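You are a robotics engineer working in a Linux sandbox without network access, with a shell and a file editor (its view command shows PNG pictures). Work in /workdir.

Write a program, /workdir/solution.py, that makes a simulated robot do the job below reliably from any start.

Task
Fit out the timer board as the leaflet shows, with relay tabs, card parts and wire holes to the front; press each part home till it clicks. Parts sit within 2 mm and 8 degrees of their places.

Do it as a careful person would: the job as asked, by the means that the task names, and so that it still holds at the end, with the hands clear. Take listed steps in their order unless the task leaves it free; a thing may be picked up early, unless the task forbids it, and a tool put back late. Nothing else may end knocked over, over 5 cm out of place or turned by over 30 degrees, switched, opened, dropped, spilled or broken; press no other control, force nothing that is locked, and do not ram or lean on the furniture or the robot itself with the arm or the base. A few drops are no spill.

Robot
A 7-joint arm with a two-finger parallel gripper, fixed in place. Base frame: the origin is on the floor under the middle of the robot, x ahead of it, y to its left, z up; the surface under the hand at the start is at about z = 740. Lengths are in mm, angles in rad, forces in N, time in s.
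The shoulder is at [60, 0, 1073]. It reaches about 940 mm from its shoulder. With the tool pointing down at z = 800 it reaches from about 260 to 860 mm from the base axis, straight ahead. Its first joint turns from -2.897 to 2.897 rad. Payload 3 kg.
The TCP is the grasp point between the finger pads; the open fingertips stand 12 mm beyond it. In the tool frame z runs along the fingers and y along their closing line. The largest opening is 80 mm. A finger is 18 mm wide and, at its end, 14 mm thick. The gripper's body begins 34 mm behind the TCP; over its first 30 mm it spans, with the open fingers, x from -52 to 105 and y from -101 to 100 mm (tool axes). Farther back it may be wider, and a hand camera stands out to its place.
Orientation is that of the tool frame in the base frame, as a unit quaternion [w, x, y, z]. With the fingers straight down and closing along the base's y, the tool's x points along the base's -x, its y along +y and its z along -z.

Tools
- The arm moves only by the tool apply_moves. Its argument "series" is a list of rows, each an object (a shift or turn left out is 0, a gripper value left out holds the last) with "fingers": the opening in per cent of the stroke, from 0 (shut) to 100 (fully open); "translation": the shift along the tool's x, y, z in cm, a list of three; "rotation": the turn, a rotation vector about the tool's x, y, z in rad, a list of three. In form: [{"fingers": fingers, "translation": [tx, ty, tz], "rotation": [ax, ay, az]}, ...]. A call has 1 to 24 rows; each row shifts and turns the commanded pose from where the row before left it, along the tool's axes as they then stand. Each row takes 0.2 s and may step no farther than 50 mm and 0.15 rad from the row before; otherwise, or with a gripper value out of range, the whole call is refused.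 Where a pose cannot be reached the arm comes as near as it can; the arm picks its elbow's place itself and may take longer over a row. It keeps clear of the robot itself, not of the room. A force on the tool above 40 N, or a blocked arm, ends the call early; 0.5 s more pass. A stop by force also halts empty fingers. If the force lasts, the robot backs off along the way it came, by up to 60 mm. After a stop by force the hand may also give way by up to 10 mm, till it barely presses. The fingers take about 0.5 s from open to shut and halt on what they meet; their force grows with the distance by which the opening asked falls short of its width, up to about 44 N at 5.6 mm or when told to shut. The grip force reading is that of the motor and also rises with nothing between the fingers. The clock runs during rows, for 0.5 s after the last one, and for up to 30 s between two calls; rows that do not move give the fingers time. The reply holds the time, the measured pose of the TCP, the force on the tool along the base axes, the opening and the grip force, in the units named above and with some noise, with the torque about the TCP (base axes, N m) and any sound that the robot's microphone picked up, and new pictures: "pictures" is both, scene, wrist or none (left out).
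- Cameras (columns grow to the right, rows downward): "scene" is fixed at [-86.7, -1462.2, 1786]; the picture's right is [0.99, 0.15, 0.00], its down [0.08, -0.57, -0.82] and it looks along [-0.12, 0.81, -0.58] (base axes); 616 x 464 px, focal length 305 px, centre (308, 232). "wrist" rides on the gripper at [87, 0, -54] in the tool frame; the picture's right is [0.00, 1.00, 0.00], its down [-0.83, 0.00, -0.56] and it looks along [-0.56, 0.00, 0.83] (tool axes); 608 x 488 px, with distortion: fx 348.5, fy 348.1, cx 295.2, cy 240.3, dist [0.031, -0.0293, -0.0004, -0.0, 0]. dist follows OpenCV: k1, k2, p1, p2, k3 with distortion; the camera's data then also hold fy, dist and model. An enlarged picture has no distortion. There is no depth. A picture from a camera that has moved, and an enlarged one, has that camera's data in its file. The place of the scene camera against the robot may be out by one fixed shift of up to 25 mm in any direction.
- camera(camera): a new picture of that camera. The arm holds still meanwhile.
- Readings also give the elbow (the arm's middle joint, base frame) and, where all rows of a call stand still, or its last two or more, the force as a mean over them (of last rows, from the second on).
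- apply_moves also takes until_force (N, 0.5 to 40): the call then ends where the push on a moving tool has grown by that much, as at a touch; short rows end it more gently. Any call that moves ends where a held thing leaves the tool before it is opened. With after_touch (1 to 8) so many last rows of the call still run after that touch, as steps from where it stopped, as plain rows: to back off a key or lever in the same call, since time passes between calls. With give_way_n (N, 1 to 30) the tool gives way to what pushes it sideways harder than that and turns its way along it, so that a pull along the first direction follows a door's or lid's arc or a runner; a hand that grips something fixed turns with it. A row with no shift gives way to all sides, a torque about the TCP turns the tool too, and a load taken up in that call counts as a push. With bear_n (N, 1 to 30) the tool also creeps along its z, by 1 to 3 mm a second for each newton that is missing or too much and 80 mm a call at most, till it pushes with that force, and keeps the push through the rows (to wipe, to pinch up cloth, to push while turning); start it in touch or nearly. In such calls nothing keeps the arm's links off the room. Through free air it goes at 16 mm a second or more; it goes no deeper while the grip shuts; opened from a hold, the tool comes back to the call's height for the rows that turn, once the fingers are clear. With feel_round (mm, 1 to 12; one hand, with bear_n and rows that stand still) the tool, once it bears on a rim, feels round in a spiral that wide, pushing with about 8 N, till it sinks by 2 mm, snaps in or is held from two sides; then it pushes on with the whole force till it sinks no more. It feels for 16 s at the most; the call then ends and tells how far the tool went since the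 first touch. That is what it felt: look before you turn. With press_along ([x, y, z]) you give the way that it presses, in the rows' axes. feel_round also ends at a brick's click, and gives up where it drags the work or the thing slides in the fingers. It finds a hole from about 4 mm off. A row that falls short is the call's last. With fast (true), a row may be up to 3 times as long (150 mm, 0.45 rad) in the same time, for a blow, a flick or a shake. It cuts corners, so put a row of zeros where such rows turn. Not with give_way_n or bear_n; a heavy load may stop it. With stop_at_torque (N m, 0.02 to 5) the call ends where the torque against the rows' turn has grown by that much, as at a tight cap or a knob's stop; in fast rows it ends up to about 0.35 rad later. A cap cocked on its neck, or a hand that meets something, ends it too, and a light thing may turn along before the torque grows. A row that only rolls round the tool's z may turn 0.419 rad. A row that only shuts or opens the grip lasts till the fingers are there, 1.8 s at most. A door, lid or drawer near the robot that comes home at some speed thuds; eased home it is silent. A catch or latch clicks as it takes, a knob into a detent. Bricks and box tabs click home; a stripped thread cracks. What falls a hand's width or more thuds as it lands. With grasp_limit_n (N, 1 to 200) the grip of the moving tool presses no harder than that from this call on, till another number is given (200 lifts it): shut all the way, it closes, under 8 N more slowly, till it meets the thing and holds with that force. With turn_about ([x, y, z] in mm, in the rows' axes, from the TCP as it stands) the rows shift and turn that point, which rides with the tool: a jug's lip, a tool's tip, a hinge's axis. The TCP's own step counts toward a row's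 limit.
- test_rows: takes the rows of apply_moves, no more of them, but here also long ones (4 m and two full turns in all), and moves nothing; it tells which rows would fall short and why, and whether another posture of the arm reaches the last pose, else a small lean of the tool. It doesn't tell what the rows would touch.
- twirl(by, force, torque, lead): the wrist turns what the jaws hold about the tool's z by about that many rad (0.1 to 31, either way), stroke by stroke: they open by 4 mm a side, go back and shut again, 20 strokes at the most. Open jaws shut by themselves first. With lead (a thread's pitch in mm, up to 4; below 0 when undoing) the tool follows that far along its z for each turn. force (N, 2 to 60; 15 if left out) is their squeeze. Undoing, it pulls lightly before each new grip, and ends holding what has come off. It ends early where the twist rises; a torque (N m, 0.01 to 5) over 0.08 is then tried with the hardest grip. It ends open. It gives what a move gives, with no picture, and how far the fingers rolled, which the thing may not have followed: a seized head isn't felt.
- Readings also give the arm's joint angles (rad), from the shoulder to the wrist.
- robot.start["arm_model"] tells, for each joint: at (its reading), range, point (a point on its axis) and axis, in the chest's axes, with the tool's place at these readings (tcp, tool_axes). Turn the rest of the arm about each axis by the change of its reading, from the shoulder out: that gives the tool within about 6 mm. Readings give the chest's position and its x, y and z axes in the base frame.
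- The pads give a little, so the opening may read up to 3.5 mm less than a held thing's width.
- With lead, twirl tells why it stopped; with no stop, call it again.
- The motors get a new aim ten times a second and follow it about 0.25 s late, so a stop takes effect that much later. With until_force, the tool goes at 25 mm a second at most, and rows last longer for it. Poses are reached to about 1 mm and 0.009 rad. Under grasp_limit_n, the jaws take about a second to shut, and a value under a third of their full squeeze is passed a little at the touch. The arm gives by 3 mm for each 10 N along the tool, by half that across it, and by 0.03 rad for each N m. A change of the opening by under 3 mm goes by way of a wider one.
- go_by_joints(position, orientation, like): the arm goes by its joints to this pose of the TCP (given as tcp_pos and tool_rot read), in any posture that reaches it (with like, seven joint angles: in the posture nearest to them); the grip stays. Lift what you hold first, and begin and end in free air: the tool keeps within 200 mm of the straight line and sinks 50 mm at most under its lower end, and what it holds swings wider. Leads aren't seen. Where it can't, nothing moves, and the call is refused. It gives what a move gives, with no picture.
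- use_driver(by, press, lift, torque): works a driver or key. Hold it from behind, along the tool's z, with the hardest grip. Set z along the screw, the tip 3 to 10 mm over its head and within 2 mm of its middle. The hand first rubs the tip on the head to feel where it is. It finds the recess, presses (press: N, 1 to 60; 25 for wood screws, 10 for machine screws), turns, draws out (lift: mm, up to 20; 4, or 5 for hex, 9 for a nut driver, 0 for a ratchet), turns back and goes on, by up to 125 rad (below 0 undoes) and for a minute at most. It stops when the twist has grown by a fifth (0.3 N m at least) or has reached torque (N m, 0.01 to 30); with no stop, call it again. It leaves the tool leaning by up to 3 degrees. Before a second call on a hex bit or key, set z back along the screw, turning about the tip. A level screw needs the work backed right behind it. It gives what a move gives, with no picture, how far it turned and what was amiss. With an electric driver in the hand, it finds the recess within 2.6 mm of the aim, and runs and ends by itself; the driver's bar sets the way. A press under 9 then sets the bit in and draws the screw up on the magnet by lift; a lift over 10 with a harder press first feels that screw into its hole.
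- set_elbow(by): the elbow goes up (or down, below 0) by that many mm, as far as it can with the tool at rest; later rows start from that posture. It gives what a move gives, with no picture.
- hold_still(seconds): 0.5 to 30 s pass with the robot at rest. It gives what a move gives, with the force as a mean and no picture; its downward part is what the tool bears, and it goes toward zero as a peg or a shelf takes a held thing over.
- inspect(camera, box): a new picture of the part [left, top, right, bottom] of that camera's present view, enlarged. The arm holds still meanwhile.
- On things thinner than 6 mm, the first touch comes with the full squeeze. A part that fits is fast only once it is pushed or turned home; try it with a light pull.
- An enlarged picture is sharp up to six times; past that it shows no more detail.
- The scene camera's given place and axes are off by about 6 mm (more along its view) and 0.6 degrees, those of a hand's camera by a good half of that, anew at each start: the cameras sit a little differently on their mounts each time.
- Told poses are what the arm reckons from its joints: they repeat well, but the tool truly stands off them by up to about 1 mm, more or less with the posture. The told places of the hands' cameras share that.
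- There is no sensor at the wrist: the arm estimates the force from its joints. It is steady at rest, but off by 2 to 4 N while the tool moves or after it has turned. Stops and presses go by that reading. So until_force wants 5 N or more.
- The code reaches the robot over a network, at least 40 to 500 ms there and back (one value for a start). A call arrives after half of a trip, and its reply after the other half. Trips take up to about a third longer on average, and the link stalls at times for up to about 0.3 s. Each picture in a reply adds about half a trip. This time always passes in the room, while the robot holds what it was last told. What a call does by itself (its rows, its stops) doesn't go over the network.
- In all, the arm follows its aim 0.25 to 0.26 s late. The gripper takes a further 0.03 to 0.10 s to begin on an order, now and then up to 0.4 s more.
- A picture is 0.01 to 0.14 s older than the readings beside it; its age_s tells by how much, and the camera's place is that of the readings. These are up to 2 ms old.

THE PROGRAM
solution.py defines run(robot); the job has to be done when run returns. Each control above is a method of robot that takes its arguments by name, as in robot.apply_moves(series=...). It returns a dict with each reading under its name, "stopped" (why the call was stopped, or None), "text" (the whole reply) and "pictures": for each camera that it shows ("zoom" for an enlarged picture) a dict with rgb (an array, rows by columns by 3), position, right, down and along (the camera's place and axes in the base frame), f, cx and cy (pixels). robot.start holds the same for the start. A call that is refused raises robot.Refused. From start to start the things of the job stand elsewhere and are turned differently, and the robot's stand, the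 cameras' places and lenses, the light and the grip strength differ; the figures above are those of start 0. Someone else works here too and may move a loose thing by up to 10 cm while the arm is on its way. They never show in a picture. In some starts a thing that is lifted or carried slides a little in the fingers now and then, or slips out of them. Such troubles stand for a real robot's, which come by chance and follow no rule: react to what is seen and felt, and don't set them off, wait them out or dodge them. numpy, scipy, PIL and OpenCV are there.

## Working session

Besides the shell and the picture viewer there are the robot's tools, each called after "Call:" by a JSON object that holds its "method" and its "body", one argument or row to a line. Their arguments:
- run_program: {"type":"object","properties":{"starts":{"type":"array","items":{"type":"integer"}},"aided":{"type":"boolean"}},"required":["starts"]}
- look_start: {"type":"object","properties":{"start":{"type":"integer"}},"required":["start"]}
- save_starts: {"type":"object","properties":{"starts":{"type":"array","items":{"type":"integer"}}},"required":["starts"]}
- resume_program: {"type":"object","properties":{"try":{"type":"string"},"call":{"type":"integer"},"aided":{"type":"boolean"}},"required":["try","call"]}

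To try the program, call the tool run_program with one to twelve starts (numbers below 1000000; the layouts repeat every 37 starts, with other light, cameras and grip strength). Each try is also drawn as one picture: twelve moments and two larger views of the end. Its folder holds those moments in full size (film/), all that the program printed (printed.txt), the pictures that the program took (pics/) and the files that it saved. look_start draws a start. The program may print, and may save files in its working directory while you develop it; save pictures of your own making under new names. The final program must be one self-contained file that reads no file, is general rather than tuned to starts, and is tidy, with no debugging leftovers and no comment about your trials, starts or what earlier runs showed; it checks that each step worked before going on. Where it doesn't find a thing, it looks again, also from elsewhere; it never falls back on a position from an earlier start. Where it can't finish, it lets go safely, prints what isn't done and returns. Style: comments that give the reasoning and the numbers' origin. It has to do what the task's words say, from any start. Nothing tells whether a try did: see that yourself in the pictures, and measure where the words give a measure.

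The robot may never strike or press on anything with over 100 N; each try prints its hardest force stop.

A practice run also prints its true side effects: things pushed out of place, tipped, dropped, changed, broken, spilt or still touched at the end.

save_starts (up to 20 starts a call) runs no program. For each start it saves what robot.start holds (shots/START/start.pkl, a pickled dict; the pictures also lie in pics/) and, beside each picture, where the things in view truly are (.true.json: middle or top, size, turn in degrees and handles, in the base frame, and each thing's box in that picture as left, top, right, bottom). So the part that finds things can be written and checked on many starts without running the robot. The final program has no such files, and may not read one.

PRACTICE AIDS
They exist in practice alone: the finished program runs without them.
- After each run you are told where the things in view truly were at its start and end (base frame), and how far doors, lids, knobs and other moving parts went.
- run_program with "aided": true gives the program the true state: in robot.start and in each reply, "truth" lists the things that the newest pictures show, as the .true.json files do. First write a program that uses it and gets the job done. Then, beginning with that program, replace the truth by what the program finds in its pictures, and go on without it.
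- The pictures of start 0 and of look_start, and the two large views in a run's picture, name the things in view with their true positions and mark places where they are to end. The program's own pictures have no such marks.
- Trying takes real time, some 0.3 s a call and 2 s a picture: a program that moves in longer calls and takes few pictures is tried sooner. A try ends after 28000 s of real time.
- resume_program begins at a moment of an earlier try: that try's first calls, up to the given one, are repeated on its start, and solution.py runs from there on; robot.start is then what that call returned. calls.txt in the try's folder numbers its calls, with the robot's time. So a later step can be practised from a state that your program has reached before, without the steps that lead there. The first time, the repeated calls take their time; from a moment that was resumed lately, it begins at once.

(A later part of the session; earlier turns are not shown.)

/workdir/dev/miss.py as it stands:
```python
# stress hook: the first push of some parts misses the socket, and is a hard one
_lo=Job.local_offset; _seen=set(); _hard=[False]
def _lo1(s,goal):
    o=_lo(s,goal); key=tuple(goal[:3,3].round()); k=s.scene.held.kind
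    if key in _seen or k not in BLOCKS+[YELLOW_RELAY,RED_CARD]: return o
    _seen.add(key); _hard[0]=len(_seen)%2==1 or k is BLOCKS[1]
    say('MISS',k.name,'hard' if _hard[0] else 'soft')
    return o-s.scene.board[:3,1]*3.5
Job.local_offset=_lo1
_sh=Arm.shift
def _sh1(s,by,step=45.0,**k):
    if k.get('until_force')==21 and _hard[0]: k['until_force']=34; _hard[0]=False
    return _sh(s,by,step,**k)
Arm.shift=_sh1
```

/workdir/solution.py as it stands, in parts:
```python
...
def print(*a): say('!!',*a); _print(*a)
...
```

```bash
cd /workdir && sed -i 's/\*3.5/*5.5/; s/_hard\[0\]=len(_seen)%2==1 or k is BLOCKS\[1\]/_hard[0]=True/; s/=34;/=36;/' dev/miss.py && ./build "$(cat dev/miss.py)"
```

```text
(no output)
```

Call:
{"method": "run_program", "body": {
  "starts": [64,81]
}}

```text
start 64: the program ran to its end; ended at 825 s after 436 calls; force stops 3, the hardest at 42 N; side effects: none; picture: runs/031_start64/film.png
truly, at the start (base frame, mm): finned heat sink middle [376.0, 532.0, 753.0], turned -139.0 degrees; orange push pin middle [437.0, 298.0, 751.0], turned 139.0 degrees; orange push pin middle [435.0, 591.0, 751.0], turned 158.0 degrees; red display card middle [329.0, 591.0, 770.0], turned -45.0 degrees; purple logic card middle [365.0, 627.0, 770.0], turned -45.0 degrees; cartridge fuse middle [699.0, 301.0, 756.0], turned -45.0 degrees; cartridge fuse middle [672.0, 274.0, 756.0], turned -45.0 degrees; blue relay middle [318.0, 448.0, 761.0], turned 50.0 degrees; yellow relay middle [396.0, 328.0, 761.0], turned 20.0 degrees; blue relay middle [328.0, 378.0, 761.0], turned -76.0 degrees; short terminal block middle [499.0, 257.0, 751.0], turned -170.0 degrees; medium terminal block middle [748.0, 235.0, 746.0], turned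 -140.0 degrees; long terminal block middle [808.0, 286.0, 751.0], turned 174.0 degrees; leaflet middle [613.0, 625.0, 873.0], turned -40.0 degrees
truly, at the end (base frame, mm): finned heat sink middle [580.0, 409.0, 781.0], turned 135.0 degrees; orange push pin middle [558.0, 431.0, 773.0], turned -16.0 degrees; orange push pin middle [600.0, 388.0, 773.0], turned -120.0 degrees; red display card middle [484.0, 520.0, 785.0], turned -45.0 degrees; purple logic card middle [531.0, 472.0, 785.0], turned -45.0 degrees; cartridge fuse middle [514.0, 344.0, 769.0], turned 135.0 degrees; cartridge fuse middle [539.0, 370.0, 769.0], turned -45.0 degrees; blue relay middle [438.0, 491.0, 781.0], turned -45.0 degrees; yellow relay middle [465.0, 464.0, 781.0], turned -45.0 degrees; blue relay middle [491.0, 438.0, 781.0], turned -45.0 degrees; short terminal block middle [398.0, 455.0, 773.0], turned -46.0 degrees; medium terminal block middle [424.0, 429.0, 772.0], turned -45.0 degrees; long terminal block middle [456.0, 397.0, 772.0], turned -45.0 degrees; leaflet middle [613.0, 625.0, 873.0], turned -40.0 degrees; red trackball ball middle [704.0, 124.0, 764.0], turned 49.0 degrees
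heat sink: the arm stopped on its way (stopped in row 19: the held thing left the tool; the commanded pose is now the measured one)
red display card: no click, -4.2 mm short
yellow relay: no click, 5.2 mm short
medium terminal block: no click, 6.6 mm short
long terminal block: no click, -0.2 mm short
All parts are fitted.

start 81: the program ran to its end; ended at 823 s after 473 calls; force stops 4, the hardest at 42 N; side effects: none; picture: runs/031_start81/film.png
truly, at the start (base frame, mm): finned heat sink middle [525.0, 26.0, 753.0], turned -146.0 degrees; orange push pin middle [745.0, 158.0, 751.0], turned -86.0 degrees; red display card middle [650.0, 385.0, 770.0], turned -90.0 degrees; purple logic card middle [701.0, 385.0, 770.0], turned -90.0 degrees; cartridge fuse middle [707.0, -82.0, 756.0], turned -90.0 degrees; cartridge fuse middle [669.0, -82.0, 756.0], turned -90.0 degrees; blue relay middle [509.0, 311.0, 761.0], turned 96.0 degrees; yellow relay middle [558.0, 116.0, 761.0], turned 114.0 degrees; blue relay middle [508.0, 186.0, 761.0], turned -84.0 degrees; short terminal block middle [498.0, 118.0, 751.0], turned 113.0 degrees; medium terminal block middle [637.0, -17.0, 751.0], turned -101.0 degrees; long terminal block middle [823.0, -134.0, 751.0], turned -156.0 degrees; red trackball ball middle [616.0, -199.0, 764.0], turned -15.0 degrees; small white dish middle [616.0, -199.0, 750.0], turned -15.0 degrees; teal t-shirt middle [579.0, -432.0, 784.0], its own corners (two of the hem, then the upper outer ends) [[485.0, -440.0, 743.0], [589.0, -414.0, 742.0], [498.0, -558.0, 752.0], [510.0, -373.0, 741.0]], the middle of its top edge [688.0, -464.0, 744.0], 12% lying open
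truly, at the end (base frame, mm): finned heat sink middle [699.0, 80.0, 781.0], turned -90.0 degrees; orange push pin middle [699.0, 50.0, 773.0], turned 136.0 degrees; orange push pin middle [699.0, 110.0, 773.0], turned 179.0 degrees; red display card middle [710.0, 226.0, 785.0], turned -90.0 degrees; purple logic card middle [709.0, 158.0, 785.0], turned -90.0 degrees; cartridge fuse middle [607.0, 80.0, 769.0], turned -90.0 degrees; cartridge fuse middle [643.0, 80.0, 769.0], turned -90.0 degrees; blue relay middle [657.0, 162.0, 781.0], turned -90.0 degrees; yellow relay middle [657.0, 201.0, 781.0], turned -90.0 degrees; blue relay middle [657.0, 238.0, 781.0], turned -90.0 degrees; short terminal block middle [603.0, 240.0, 772.0], turned -90.0 degrees; medium terminal block middle [603.0, 204.0, 772.0], turned -90.0 degrees; long terminal block middle [603.0, 158.0, 772.0], turned -90.0 degrees; leaflet middle [892.0, 148.0, 873.0], turned -89.0 degrees
red display card: no click, -2.4 mm short
yellow relay: no click, -1.4 mm short
short terminal block: no click, 6.0 mm short
medium terminal block: no click, 5.9 mm short
medium terminal block: no click, 2.4 mm short
medium terminal block: it doesn't click home
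All parts are fitted.
```

```bash
cd /workdir && ./build final && wc -l solution.py && grep -n -i -E "miss_hook|dev/|pickle|open\(|truth|trace" solution.py | head -20; ./py -c "import ast;ast.parse(open('/workdir/solution.py').read());print('ok')"; awk 'length>100' solution.py | wc -l
```

```text
2157 solution.py
ok
0
```

Call:
{"method": "run_program", "body": {
  "starts": [85,86,87,88,89,90,91,92,93,94,95,96]
}}

```text
start 85: the program ran to its end; ended at 760 s after 438 calls; force stops 0; side effects: none; picture: runs/032_start85/film.png
truly, at the start (base frame, mm): finned heat sink middle [516.0, 382.0, 753.0], turned -11.0 degrees; red display card middle [364.0, 697.0, 770.0], turned -45.0 degrees; purple logic card middle [400.0, 733.0, 770.0], turned -45.0 degrees; cartridge fuse middle [735.0, 407.0, 756.0], turned -45.0 degrees; cartridge fuse middle [708.0, 380.0, 756.0], turned -45.0 degrees; blue relay middle [297.0, 547.0, 761.0], turned -76.0 degrees; yellow relay middle [453.0, 461.0, 761.0], turned 43.0 degrees; blue relay middle [416.0, 498.0, 761.0], turned -47.0 degrees; short terminal block middle [376.0, 451.0, 751.0], turned 13.0 degrees; medium terminal block middle [559.0, 297.0, 751.0], turned -45.0 degrees; long terminal block middle [600.0, 268.0, 751.0], turned -70.0 degrees
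truly, at the end (base frame, mm): finned heat sink middle [615.0, 515.0, 781.0], turned -45.0 degrees; orange push pin middle [636.0, 494.0, 773.0], turned -98.0 degrees; orange push pin middle [593.0, 537.0, 773.0], turned 119.0 degrees; red display card middle [518.0, 626.0, 785.0], turned -45.0 degrees; purple logic card middle [567.0, 578.0, 785.0], turned -45.0 degrees; cartridge fuse middle [549.0, 451.0, 769.0], turned -45.0 degrees; cartridge fuse middle [575.0, 476.0, 769.0], turned 135.0 degrees; blue relay middle [527.0, 544.0, 781.0], turned -45.0 degrees; yellow relay middle [500.0, 571.0, 781.0], turned -46.0 degrees; blue relay middle [473.0, 598.0, 781.0], turned -45.0 degrees; short terminal block middle [433.0, 561.0, 772.0], turned -45.0 degrees; medium terminal block middle [459.0, 535.0, 772.0], turned -45.0 degrees; long terminal block middle [491.0, 503.0, 772.0], turned -45.0 degrees; leaflet middle [709.0, 670.0, 873.0], turned -46.0 degrees; red trackball ball middle [760.0, 268.0, 764.0], turned 30.0 degrees
push pin: the arm stopped on its way (stopped in row 1: the held thing left the tool; the commanded pose is now the measured one)
All parts are fitted.

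start 86: the program ran to its end; ended at 677 s after 382 calls; force stops 0; side effects: none; picture: runs/032_start86/film.png
truly, at the start (base frame, mm): finned heat sink middle [542.0, 139.0, 753.0], turned 143.0 degrees; orange push pin middle [279.0, 535.0, 751.0], turned -141.0 degrees; orange push pin middle [402.0, 203.0, 751.0], turned -65.0 degrees; red display card middle [400.0, 449.0, 770.0], turned -45.0 degrees; purple logic card middle [436.0, 485.0, 770.0], turned -45.0 degrees; blue relay middle [383.0, 300.0, 761.0], turned -141.0 degrees; yellow relay middle [481.0, 244.0, 761.0], turned 31.0 degrees; blue relay middle [474.0, 185.0, 761.0], turned -97.0 degrees; short terminal block middle [602.0, 84.0, 751.0], turned 113.0 degrees; medium terminal block middle [653.0, 371.0, 751.0], turned 114.0 degrees; long terminal block middle [706.0, 309.0, 751.0], turned -95.0 degrees; leaflet middle [729.0, 469.0, 873.0], turned -44.0 degrees
truly, at the end (base frame, mm): finned heat sink middle [650.0, 268.0, 781.0], turned 135.0 degrees; orange push pin middle [671.0, 247.0, 773.0], turned 102.0 degrees; orange push pin middle [629.0, 289.0, 773.0], turned 73.0 degrees; red display card middle [553.0, 378.0, 785.0], turned -45.0 degrees; purple logic card middle [602.0, 331.0, 785.0], turned -45.0 degrees; cartridge fuse middle [585.0, 203.0, 769.0], turned -45.0 degrees; cartridge fuse middle [611.0, 228.0, 769.0], turned -45.0 degrees; blue relay middle [509.0, 350.0, 781.0], turned -45.0 degrees; yellow relay middle [535.0, 323.0, 781.0], turned -46.0 degrees; blue relay middle [562.0, 296.0, 781.0], turned -45.0 degrees; short terminal block middle [469.0, 313.0, 772.0], turned -45.0 degrees; medium terminal block middle [494.0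, 288.0, 772.0], turned -45.0 degrees; long terminal block middle [527.0, 255.0, 772.0], turned -45.0 degrees; leaflet middle [729.0, 469.0, 873.0], turned -44.0 degrees; red trackball ball middle [796.0, 18.0, 764.0], turned 35.0 degrees
All parts are fitted.

start 87: the program ran to its end; ended at 601 s after 367 calls; force stops 0; side effects: none; picture: runs/032_start87/film.png
truly, at the start (base frame, mm): finned heat sink middle [586.0, 211.0, 753.0], turned -57.0 degrees; red display card middle [470.0, 520.0, 770.0], turned -45.0 degrees; purple logic card middle [507.0, 556.0, 770.0], turned -45.0 degrees; cartridge fuse middle [841.0, 230.0, 756.0], turned -45.0 degrees; cartridge fuse middle [814.0, 203.0, 756.0], turned -45.0 degrees; blue relay middle [500.0, 372.0, 761.0], turned 50.0 degrees; yellow relay middle [514.0, 241.0, 761.0], turned 48.0 degrees; blue relay middle [459.0, 326.0, 761.0], turned -76.0 degrees; short terminal block middle [691.0, 69.0, 751.0], turned 105.0 degrees; medium terminal block middle [810.0, 344.0, 751.0], turned -125.0 degrees; long terminal block middle [837.0, 304.0, 751.0], turned 113.0 degrees
truly, at the end (base frame, mm): finned heat sink middle [721.0, 339.0, 781.0], turned 135.0 degrees; orange push pin middle [699.0, 360.0, 773.0], turned 34.0 degrees; orange push pin middle [742.0, 318.0, 773.0], turned -135.0 degrees; red display card middle [624.0, 449.0, 785.0], turned -45.0 degrees; purple logic card middle [673.0, 401.0, 785.0], turned -45.0 degrees; cartridge fuse middle [655.0, 274.0, 769.0], turned -45.0 degrees; cartridge fuse middle [681.0, 299.0, 769.0], turned 135.0 degrees; blue relay middle [579.0, 421.0, 781.0], turned -45.0 degrees; yellow relay middle [606.0, 394.0,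 781.0], turned -45.0 degrees; blue relay middle [633.0, 367.0, 781.0], turned -45.0 degrees; short terminal block middle [540.0, 384.0, 772.0], turned -45.0 degrees; medium terminal block middle [565.0, 359.0, 772.0], turned -45.0 degrees; long terminal block middle [598.0, 326.0, 772.0], turned -45.0 degrees; leaflet middle [824.0, 517.0, 873.0], turned -45.0 degrees; red trackball ball middle [856.0, 85.0, 764.0], turned 27.0 degrees; small white dish middle [856.0, 85.0, 750.0], turned 27.0 degrees
All parts are fitted.

start 88: the program ran to its end; ended at 701 s after 387 calls; force stops 0; side effects: none; picture: runs/032_start88/film.png
truly, at the start (base frame, mm): finned heat sink middle [511.0, 158.0, 753.0], turned 159.0 degrees; orange push pin middle [512.0, 508.0, 751.0], turned -10.0 degrees; red display card middle [364.0, 484.0, 770.0], turned -45.0 degrees; purple logic card middle [400.0, 521.0, 770.0], turned -45.0 degrees; cartridge fuse middle [735.0, 194.0, 756.0], turned -45.0 degrees; cartridge fuse middle [708.0, 168.0, 756.0], turned -45.0 degrees; blue relay middle [315.0, 345.0, 761.0], turned -50.0 degrees; yellow relay middle [412.0, 220.0, 761.0], turned 95.0 degrees; blue relay middle [430.0, 295.0, 761.0], turned -54.0 degrees; short terminal block middle [351.0, 285.0, 751.0], turned -26.0 degrees; medium terminal block middle [673.0, 238.0, 746.0], turned 27.0 degrees; long terminal block middle [687.0, 324.0, 751.0], turned 14.0 degrees
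truly, at the end (base frame, mm): finned heat sink middle [614.0, 304.0, 781.0], turned -45.0 degrees; orange push pin middle [593.0, 325.0, 773.0], turned -93.0 degrees; orange push pin middle [636.0, 282.0, 773.0], turned -178.0 degrees; red display card middle [518.0, 413.0, 785.0], turned -45.0 degrees; purple logic card middle [567.0, 366.0, 785.0], turned -45.0 degrees; cartridge fuse middle [550.0, 238.0, 769.0], turned -45.0 degrees; cartridge fuse middle [575.0, 263.0, 769.0], turned -45.0 degrees; blue relay middle [527.0, 332.0, 781.0], turned -45.0 degrees; yellow relay middle [500.0, 359.0, 781.0], turned -45.0 degrees; blue relay middle [473.0, 385.0, 781.0], turned -45.0 degrees; short terminal block middle [433.0, 349.0, 772.0], turned -45.0 degrees; medium terminal block middle [459.0, 323.0, 772.0], turned -45.0 degrees; long terminal block middle [491.0, 291.0, 772.0], turned -45.0 degrees; leaflet middle [716.0, 486.0, 873.0], turned -44.0 degrees; small white dish middle [722.0, 13.0, 750.0], turned 60.0 degrees
All parts are fitted.

start 89: the program ran to its end; ended at 471 s after 175 calls; force stops 0; side effects: none; picture: runs/032_start89/film.png
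truly, at the start (base frame, mm): finned heat sink middle [608.0, 217.0, 753.0], turned -168.0 degrees; orange push pin middle [592.0, 560.0, 751.0], turned 8.0 degrees; orange push pin middle [595.0, 397.0, 760.0], turned 61.0 degrees; red display card middle [435.0, 555.0, 770.0], turned -45.0 degrees; purple logic card middle [471.0, 591.0, 770.0], turned -45.0 degrees; cartridge fuse middle [805.0, 265.0, 756.0], turned -45.0 degrees; cartridge fuse middle [779.0, 238.0, 756.0], turned -45.0 degrees; blue relay middle [340.0, 440.0, 761.0], turned -131.0 degrees; yellow relay middle [467.0, 317.0, 761.0], turned -50.0 degrees; blue relay middle [424.0, 390.0, 761.0], turned 47.0 degrees; short terminal block middle [845.0, 238.0, 756.0], turned 142.0 degrees; medium terminal block middle [740.0, 267.0, 756.0], turned 84.0 degrees; long terminal block middle [508.0, 263.0, 751.0], turned -2.0 degrees
truly, at the end (base frame, mm): finned heat sink middle [685.0, 374.0, 781.0], turned -45.0 degrees; orange push pin middle [664.0, 395.0, 773.0], turned -77.0 degrees; orange push pin middle [595.0, 397.0, 760.0], turned 61.0 degrees; red display card middle [435.0, 555.0, 770.0], turned -45.0 degrees; purple logic card middle [471.0, 591.0, 770.0], turned -45.0 degrees; cartridge fuse middle [805.0, 265.0, 756.0], turned -45.0 degrees; cartridge fuse middle [779.0, 238.0, 756.0], turned -45.0 degrees; blue relay middle [340.0, 440.0, 761.0], turned -131.0 degrees; yellow relay middle [467.0, 317.0, 761.0], turned -50.0 degrees; blue relay middle [424.0, 390.0, 761.0], turned 47.0 degrees; short terminal block middle [845.0, 238.0, 756.0], turned 142.0 degrees; medium terminal block middle [740.0, 267.0, 756.0], turned 84.0 degrees; long terminal block middle [508.0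, 263.0, 751.0], turned -2.0 degrees; leaflet middle [766.0, 577.0, 873.0], turned -45.0 degrees; red trackball ball middle [830.0, 114.0, 764.0], turned 46.0 degrees
Stopped: the push pin couldn't be found, taken or pressed home. Not fitted: push pin, red display card, purple logic card, fuse, fuse, blue relay, yellow relay, blue relay, short terminal block, medium terminal block, long terminal block.

start 90: the program ran to its end; ended at 600 s after 331 calls; force stops 0; side effects: none; picture: runs/032_start90/film.png
truly, at the start (base frame, mm): finned heat sink middle [698.0, 340.0, 753.0], turned 113.0 degrees; red display card middle [258.0, 591.0, 770.0], turned -45.0 degrees; purple logic card middle [294.0, 627.0, 770.0], turned -45.0 degrees; cartridge fuse middle [629.0, 301.0, 756.0], turned -45.0 degrees; cartridge fuse middle [602.0, 274.0, 756.0], turned -45.0 degrees; blue relay middle [225.0, 472.0, 761.0], turned -25.0 degrees; yellow relay middle [392.0, 328.0, 761.0], turned 18.0 degrees; blue relay middle [294.0, 373.0, 761.0], turned -24.0 degrees; short terminal block middle [591.0, 365.0, 751.0], turned -142.0 degrees; medium terminal block middle [443.0, 226.0, 751.0], turned 86.0 degrees; long terminal block middle [542.0, 298.0, 754.0], turned -27.0 degrees; red trackball ball middle [628.0, 135.0, 764.0], turned 44.0 degrees; leaflet middle [577.0, 617.0, 873.0], turned -43.0 degrees; small white dish middle [628.0, 135.0, 750.0], turned 44.0 degrees
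truly, at the end (base frame, mm): finned heat sink middle [508.0, 410.0, 781.0], turned -45.0 degrees; orange push pin middle [487.0, 431.0, 773.0], turned 139.0 degrees; orange push pin middle [530.0, 388.0, 773.0], turned -30.0 degrees; red display card middle [412.0, 519.0, 785.0], turned -45.0 degrees; purple logic card middle [461.0, 472.0, 785.0], turned -45.0 degrees; cartridge fuse middle [444.0, 344.0, 769.0], turned -45.0 degrees; cartridge fuse middle [469.0, 370.0, 769.0], turned -45.0 degrees; blue relay middle [421.0, 438.0, 781.0], turned -45.0 degrees; yellow relay middle [394.0, 465.0, 781.0], turned -45.0 degrees; blue relay middle [367.0, 491.0, 781.0], turned -44.0 degrees; short terminal block middle [327.0, 455.0, 772.0], turned -45.0 degrees; medium terminal block middle [353.0, 429.0, 772.0], turned -45.0 degrees; long terminal block middle [385.0, 397.0, 772.0], turned -45.0 degrees; leaflet middle [577.0, 617.0, 873.0], turned -43.0 degrees; small white dish middle [628.0, 135.0, 750.0], turned 44.0 degrees
All parts are fitted.

start 91: the program ran to its end; ended at 752 s after 402 calls; force stops 0; side effects: none; picture: runs/032_start91/film.png
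truly, at the start (base frame, mm): finned heat sink middle [441.0, 280.0, 753.0], turned -113.0 degrees; orange push pin middle [369.0, 723.0, 751.0], turned -12.0 degrees; orange push pin middle [360.0, 636.0, 760.0], turned -48.0 degrees; red display card middle [188.0, 732.0, 770.0], turned -45.0 degrees; purple logic card middle [224.0, 768.0, 770.0], turned -45.0 degrees; cartridge fuse middle [558.0, 442.0, 756.0], turned -45.0 degrees; cartridge fuse middle [531.0, 415.0, 756.0], turned -45.0 degrees; blue relay middle [101.0, 606.0, 761.0], turned -166.0 degrees; yellow relay middle [245.0, 474.0, 761.0], turned 73.0 degrees; blue relay middle [145.0, 577.0, 761.0], turned 13.0 degrees; short terminal block middle [319.0, 459.0, 751.0], turned 152.0 degrees; medium terminal block middle [388.0, 344.0, 751.0], turned 62.0 degrees; long terminal block middle [543.0, 521.0, 751.0], turned 120.0 degrees
truly, at the end (base frame, mm): finned heat sink middle [438.0, 551.0, 781.0], turned -45.0 degrees; orange push pin middle [417.0, 572.0, 773.0], turned -91.0 degrees; orange push pin middle [459.0, 530.0, 773.0], turned -15.0 degrees; red display card middle [341.0, 661.0, 785.0], turned -45.0 degrees; purple logic card middle [390.0, 614.0, 785.0], turned -45.0 degrees; cartridge fuse middle [373.0, 486.0, 769.0], turned -45.0 degrees; cartridge fuse middle [398.0, 512.0, 769.0], turned -45.0 degrees; blue relay middle [350.0, 579.0, 781.0], turned -45.0 degrees; yellow relay middle [323.0, 606.0, 781.0], turned -45.0 degrees; blue relay middle [296.0, 633.0, 781.0], turned -45.0 degrees; short terminal block middle [257.0, 596.0, 772.0], turned -45.0 degrees; medium terminal block middle [282.0, 571.0, 772.0], turned -45.0 degrees; long terminal block middle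 [315.0, 538.0, 772.0], turned -45.0 degrees; leaflet middle [548.0, 724.0, 873.0], turned -45.0 degrees
All parts are fitted.

start 92: the program ran to its end; ended at 714 s after 416 calls; force stops 0; side effects: none; picture: runs/032_start92/film.png
truly, at the start (base frame, mm): finned heat sink middle [591.0, 128.0, 753.0], turned 34.0 degrees; orange push pin middle [447.0, 440.0, 751.0], turned 46.0 degrees; orange push pin middle [404.0, 468.0, 756.0], turned -120.0 degrees; red display card middle [435.0, 484.0, 770.0], turned -45.0 degrees; purple logic card middle [471.0, 521.0, 770.0], turned -45.0 degrees; cartridge fuse middle [805.0, 194.0, 756.0], turned -45.0 degrees; cartridge fuse middle [779.0, 168.0, 756.0], turned -45.0 degrees; blue relay middle [409.0, 289.0, 761.0], turned -67.0 degrees; yellow relay middle [512.0, 185.0, 761.0], turned 161.0 degrees; blue relay middle [482.0, 253.0, 761.0], turned -75.0 degrees; short terminal block middle [836.0, 88.0, 751.0], turned 52.0 degrees; medium terminal block middle [647.0, 70.0, 751.0], turned -175.0 degrees; long terminal block middle [682.0, 163.0, 751.0], turned -89.0 degrees; leaflet middle [728.0, 521.0, 873.0], turned -48.0 degrees
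truly, at the end (base frame, mm): finned heat sink middle [685.0, 303.0, 781.0], turned 135.0 degrees; orange push pin middle [706.0, 282.0, 773.0], turned -133.0 degrees; orange push pin middle [664.0, 325.0, 773.0], turned 149.0 degrees; red display card middle [589.0, 413.0, 785.0], turned -45.0 degrees; purple logic card middle [638.0, 366.0, 785.0], turned -45.0 degrees; cartridge fuse middle [620.0, 238.0, 769.0], turned -45.0 degrees; cartridge fuse middle [646.0, 263.0, 769.0], turned -45.0 degrees; blue relay middle [598.0, 332.0, 781.0], turned -45.0 degrees; yellow relay middle [571.0, 358.0, 781.0], turned -46.0 degrees; blue relay middle [544.0, 385.0, 781.0], turned -45.0 degrees; short terminal block middle [504.0, 349.0, 772.0], turned -45.0 degrees; medium terminal block middle [530.0, 323.0, 772.0], turned -45.0 degrees; long terminal block middle [562.0, 291.0, 772.0], turned -45.0 degrees; leaflet middle [728.0, 521.0, 873.0], turned -48.0 degrees; red trackball ball middle [797.0, 23.0, 764.0], turned 27.0 degrees; small white dish middle [797.0, 23.0, 750.0], turned 27.0 degrees
fuse: the hand met something on its way down
All parts are fitted.

start 93: the program ran to its end; ended at 957 s after 449 calls; force stops 0; side effects: none; picture: runs/032_start93/film.png
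truly, at the start (base frame, mm): finned heat sink middle [563.0, 255.0, 753.0], turned -77.0 degrees; red display card middle [400.0, 591.0, 770.0], turned -45.0 degrees; purple logic card middle [436.0, 627.0, 770.0], turned -45.0 degrees; cartridge fuse middle [770.0, 301.0, 756.0], turned -45.0 degrees; cartridge fuse middle [743.0, 274.0, 756.0], turned -45.0 degrees; blue relay middle [386.0, 422.0, 761.0], turned -27.0 degrees; yellow relay middle [518.0, 352.0, 761.0], turned 59.0 degrees; blue relay middle [484.0, 321.0, 761.0], turned -56.0 degrees; short terminal block middle [692.0, 437.0, 751.0], turned 9.0 degrees; medium terminal block middle [854.0, 285.0, 751.0], turned -93.0 degrees; long terminal block middle [674.0, 355.0, 758.0], turned -123.0 degrees; red trackball ball middle [781.0, 140.0, 764.0], turned 38.0 degrees; small white dish middle [781.0, 140.0, 750.0], turned 38.0 degrees
truly, at the end (base frame, mm): finned heat sink middle [650.0, 410.0, 781.0], turned 135.0 degrees; orange push pin middle [671.0, 388.0, 773.0], turned 86.0 degrees; orange push pin middle [629.0, 431.0, 773.0], turned 121.0 degrees; red display card middle [553.0, 519.0, 785.0], turned -45.0 degrees; purple logic card middle [602.0, 472.0, 785.0], turned -45.0 degrees; cartridge fuse middle [585.0, 344.0, 769.0], turned -45.0 degrees; cartridge fuse middle [611.0, 370.0, 769.0], turned 135.0 degrees; blue relay middle [508.0, 491.0, 781.0], turned -45.0 degrees; yellow relay middle [535.0, 465.0, 781.0], turned -45.0 degrees; blue relay middle [562.0, 438.0, 781.0], turned -45.0 degrees; short terminal block middle [469.0, 455.0, 772.0], turned -45.0 degrees; medium terminal block middle [494.0, 429.0, 772.0], turned -45.0 degrees; long terminal block middle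 [527.0, 397.0, 772.0], turned -45.0 degrees; leaflet middle [714.0, 616.0, 873.0], turned -42.0 degrees
All parts are fitted.

start 94: the program ran to its end; ended at 923 s after 464 calls; force stops 0; side effects: none; picture: runs/032_start94/film.png
truly, at the start (base frame, mm): finned heat sink middle [532.0, 268.0, 753.0], turned 155.0 degrees; orange push pin middle [585.0, 545.0, 751.0], turned -67.0 degrees; orange push pin middle [425.0, 510.0, 751.0], turned -35.0 degrees; red display card middle [400.0, 591.0, 770.0], turned -45.0 degrees; purple logic card middle [436.0, 627.0, 770.0], turned -45.0 degrees; cartridge fuse middle [770.0, 301.0, 756.0], turned -45.0 degrees; cartridge fuse middle [743.0, 274.0, 756.0], turned -45.0 degrees; blue relay middle [317.0, 450.0, 761.0], turned -135.0 degrees; yellow relay middle [473.0, 331.0, 761.0], turned 11.0 degrees; blue relay middle [450.0, 415.0, 761.0], turned -50.0 degrees; short terminal block middle [662.0, 135.0, 751.0], turned 136.0 degrees; medium terminal block middle [841.0, 339.0, 751.0], turned -131.0 degrees; long terminal block middle [602.0, 220.0, 751.0], turned -21.0 degrees; red trackball ball middle [766.0, 141.0, 764.0], turned 53.0 degrees
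truly, at the end (base frame, mm): finned heat sink middle [650.0, 410.0, 781.0], turned 135.0 degrees; orange push pin middle [671.0, 388.0, 773.0], turned 45.0 degrees; orange push pin middle [629.0, 431.0, 773.0], turned -132.0 degrees; red display card middle [553.0, 519.0, 785.0], turned -45.0 degrees; purple logic card middle [602.0, 472.0, 785.0], turned -45.0 degrees; cartridge fuse middle [585.0, 344.0, 769.0], turned 135.0 degrees; cartridge fuse middle [610.0, 370.0, 769.0], turned -45.0 degrees; blue relay middle [562.0, 438.0, 781.0], turned -45.0 degrees; yellow relay middle [535.0, 465.0, 781.0], turned -45.0 degrees; blue relay middle [508.0, 491.0, 781.0], turned -45.0 degrees; short terminal block middle [469.0, 455.0, 772.0], turned -45.0 degrees; medium terminal block middle [494.0, 429.0, 772.0], turned -45.0 degrees; long terminal block middle [527.0, 397.0, 772.0], turned -45.0 degrees; leaflet middle [721.0, 602.0, 873.0], turned -47.0 degrees; red trackball ball middle [766.0, 141.0, 764.0], turned 53.0 degrees; small white dish middle [766.0, 141.0, 750.0], turned 53.0 degrees
push pin: it isn't where it was
All parts are fitted.

start 95: the program ran to its end; ended at 641 s after 380 calls; force stops 0; side effects: none; picture: runs/032_start95/film.png
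truly, at the start (base frame, mm): finned heat sink middle [543.0, 230.0, 753.0], turned 122.0 degrees; orange push pin middle [519.0, 436.0, 760.0], turned 57.0 degrees; orange push pin middle [351.0, 470.0, 751.0], turned 176.0 degrees; red display card middle [329.0, 661.0, 770.0], turned -45.0 degrees; purple logic card middle [365.0, 697.0, 770.0], turned -45.0 degrees; cartridge fuse middle [699.0, 371.0, 756.0], turned -45.0 degrees; cartridge fuse middle [672.0, 344.0, 756.0], turned -45.0 degrees; blue relay middle [384.0, 415.0, 761.0], turned -28.0 degrees; yellow relay middle [464.0, 307.0, 761.0], turned -72.0 degrees; blue relay middle [319.0, 515.0, 761.0], turned -51.0 degrees; short terminal block middle [633.0, 527.0, 751.0], turned 116.0 degrees; medium terminal block middle [601.0, 363.0, 751.0], turned 50.0 degrees; long terminal block middle [733.0, 405.0, 751.0], turned -109.0 degrees; leaflet middle [671.0, 667.0, 873.0], turned -45.0 degrees
truly, at the end (base frame, mm): finned heat sink middle [579.0, 480.0, 781.0], turned 135.0 degrees; orange push pin middle [558.0, 501.0, 773.0], turned -32.0 degrees; orange push pin middle [600.0, 459.0, 773.0], turned 169.0 degrees; red display card middle [483.0, 590.0, 785.0], turned -45.0 degrees; purple logic card middle [532.0, 542.0, 785.0], turned -45.0 degrees; cartridge fuse middle [514.0, 415.0, 769.0], turned 135.0 degrees; cartridge fuse middle [540.0, 440.0, 769.0], turned 135.0 degrees; blue relay middle [491.0, 508.0, 781.0], turned -45.0 degrees; yellow relay middle [465.0, 535.0, 781.0], turned -45.0 degrees; blue relay middle [438.0, 562.0, 781.0], turned -45.0 degrees; short terminal block middle [398.0, 525.0, 772.0], turned -45.0 degrees; medium terminal block middle [424.0, 500.0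, 772.0], turned -45.0 degrees; long terminal block middle [456.0, 467.0, 772.0], turned -45.0 degrees; leaflet middle [671.0, 667.0, 873.0], turned -45.0 degrees; red trackball ball middle [678.0, 177.0, 764.0], turned 53.0 degrees
heat sink: it isn't where it was
All parts are fitted.

start 96: the program ran to its end; ended at 680 s after 360 calls; force stops 0; side effects: none; picture: runs/032_start96/film.png
truly, at the start (base frame, mm): finned heat sink middle [553.0, 298.0, 753.0], turned 131.0 degrees; red display card middle [400.0, 591.0, 770.0], turned -45.0 degrees; purple logic card middle [436.0, 627.0, 770.0], turned -45.0 degrees; cartridge fuse middle [770.0, 301.0, 756.0], turned -45.0 degrees; cartridge fuse middle [743.0, 274.0, 756.0], turned -45.0 degrees; blue relay middle [395.0, 442.0, 761.0], turned 139.0 degrees; yellow relay middle [503.0, 269.0, 761.0], turned 20.0 degrees; blue relay middle [430.0, 499.0, 761.0], turned -65.0 degrees; short terminal block middle [602.0, 201.0, 751.0], turned -177.0 degrees; medium terminal block middle [649.0, 130.0, 751.0], turned 32.0 degrees; long terminal block middle [659.0, 329.0, 757.0], turned 20.0 degrees
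truly, at the end (base frame, mm): finned heat sink middle [650.0, 410.0, 781.0], turned 135.0 degrees; orange push pin middle [671.0, 388.0, 773.0], turned -56.0 degrees; orange push pin middle [629.0, 431.0, 773.0], turned 14.0 degrees; red display card middle [553.0, 519.0, 785.0], turned -45.0 degrees; purple logic card middle [602.0, 472.0, 785.0], turned -45.0 degrees; cartridge fuse middle [584.0, 345.0, 769.0], turned 135.0 degrees; cartridge fuse middle [610.0, 370.0, 769.0], turned 135.0 degrees; blue relay middle [562.0, 438.0, 781.0], turned -45.0 degrees; yellow relay middle [535.0, 465.0, 781.0], turned -45.0 degrees; blue relay middle [508.0, 492.0, 781.0], turned -45.0 degrees; short terminal block middle [469.0, 455.0, 772.0], turned -45.0 degrees; medium terminal block middle [494.0, 429.0, 772.0], turned -45.0 degrees; long terminal block middle [527.0, 397.0, 772.0], turned -45.0 degrees; leaflet middle [719.0, 566.0, 873.0], turned -43.0 degrees; red trackball ball middle [740.0, 125.0, 764.0], turned 46.0 degrees; small white dish middle [740.0, 125.0, 750.0], turned 46.0 degrees
push pin: no click, 10.4 mm short
All parts are fitted.
```

```bash
cd /workdir && cp solution.py /tmp/sol_now.py && ./build final && cmp solution.py /tmp/sol_now.py && echo "final build unchanged"; ls runs | tail -12; cat runs/032_start89/printed.txt; ls runs/032_start89/pics | wc -l
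```

```text
final build unchanged
032_start85
032_start86
032_start87
032_start88
032_start89
032_start90
032_start91
032_start92
032_start93
032_start94
032_start95
032_start96
Stopped: the push pin couldn't be found, taken or pressed home. Not fitted: push pin, red display card, purple logic card, fuse, fuse, blue relay, yellow relay, blue relay, short terminal block, medium terminal block, long terminal block.
156
```

View /workdir/runs/032_start96/film.png

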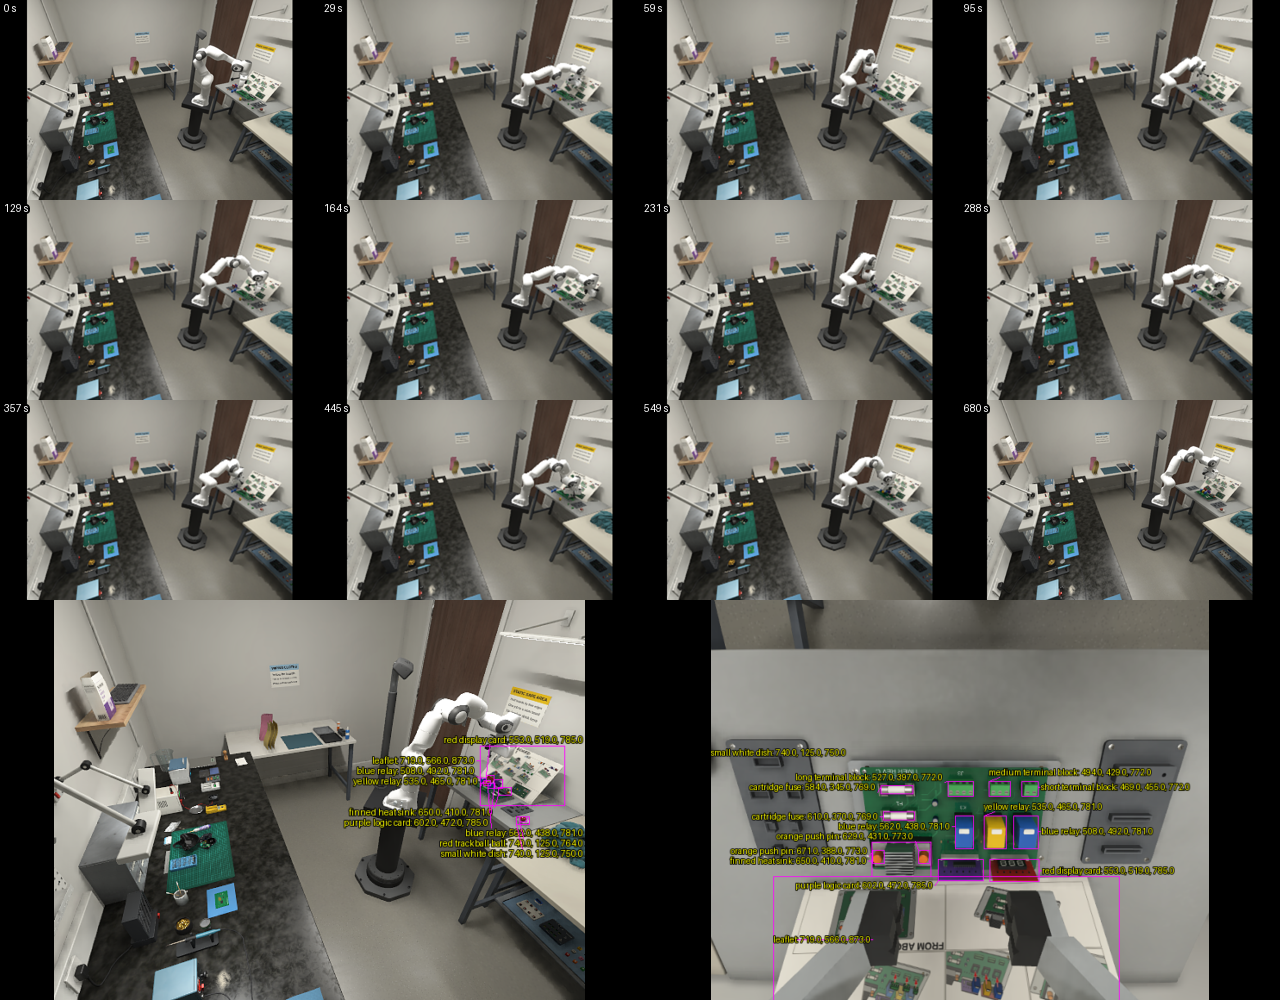

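View /workdir/runs/032_start89/film.png

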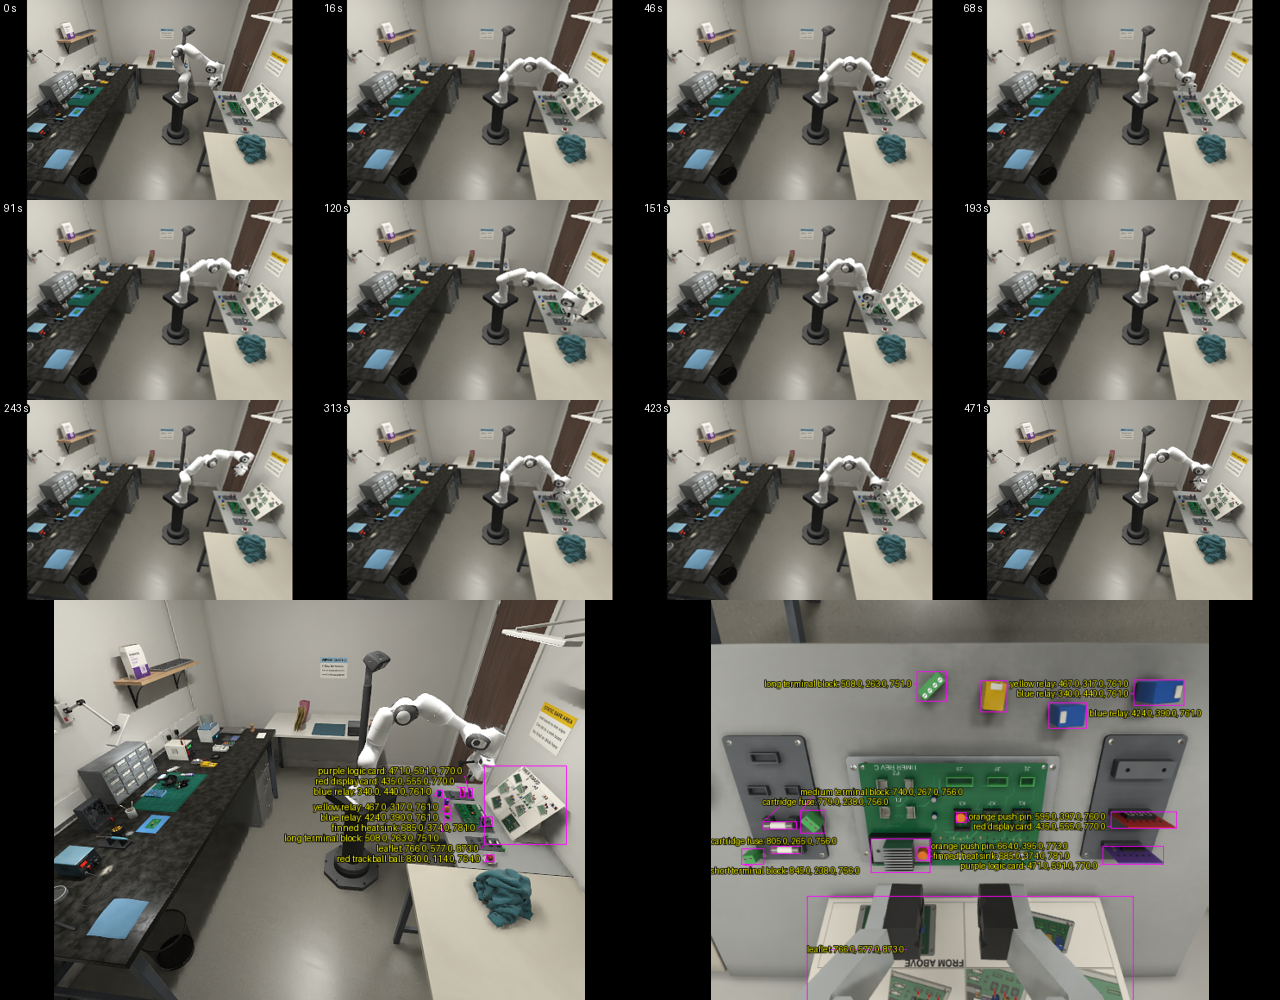

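```bash
cd /workdir && ls -t dev | head -60; ls runs | grep -E "start(15|52|89)$"; wc -l src/*; for d in $(ls -d runs/*start15 runs/*start52); do echo "== $d"; tail -n 8 $d/printed.txt | cut -c1-220; done
```

```text
miss.py
trace.py
near.py
rt.py
hide.py
load.py
drop.py
handtest.py
mc.py
spots.py
rtdiff.py
cases.py
multi.py
sum.py
snaps.py
moves.py
hand.py
plantest.py
why.py
exp3.py
stuck.py
mm.py
show.py
rectest.py
pics.py
calls.py
why2.py
sub.py
exp2.py
exp1.py
collect.py
rec.py
t1.py
d3.py
d2.py
d1.py
dimfit.py
ortho.py
ba.py
sheet.py
base.py
011_start15
012_start15
017_start15
027_start52
032_start89
   200 src/10_geometry.py
   183 src/20_models.py
   303 src/30_vision.py
   224 src/40_arm.py
   108 src/50_bench.py
   432 src/60_scene.py
   399 src/70_plan.py
   308 src/80_job.py
  2157 total
== runs/011_start15
blue relay: it doesn't click home
blue relay: no click, 11.4 mm short
blue relay: no click, 11.5 mm short
blue relay: no click, 11.3 mm short
blue relay: it doesn't click home
blue relay: the arm stopped on its way (stopped in row 18: the held thing left the tool; the commanded pose is now the measured one)
GAVE UP the blue relay couldn't be found, taken or pressed home
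All parts are fitted.
== runs/012_start15
blue relay: it didn't come up with the hand
blue relay: it didn't come up with the hand
blue relay: it didn't come up with the hand
blue relay: it didn't come up with the hand
blue relay: it didn't come up with the hand
blue relay: it didn't come up with the hand
GAVE UP the blue relay couldn't be found, taken or pressed home
All parts are fitted.
== runs/017_start15
GAVE UP the push pin couldn't be found, taken or pressed home
GAVE UP the blue relay couldn't be found, taken or pressed home
short terminal block: no click, 0.2 mm short
All parts are fitted.
== runs/027_start52
Stopped: the push pin couldn't be found, taken or pressed home. Not fitted: push pin, red display card, purple logic card, fuse, fuse, blue relay, yellow relay, blue relay, short terminal block, medium terminal block, lo
```

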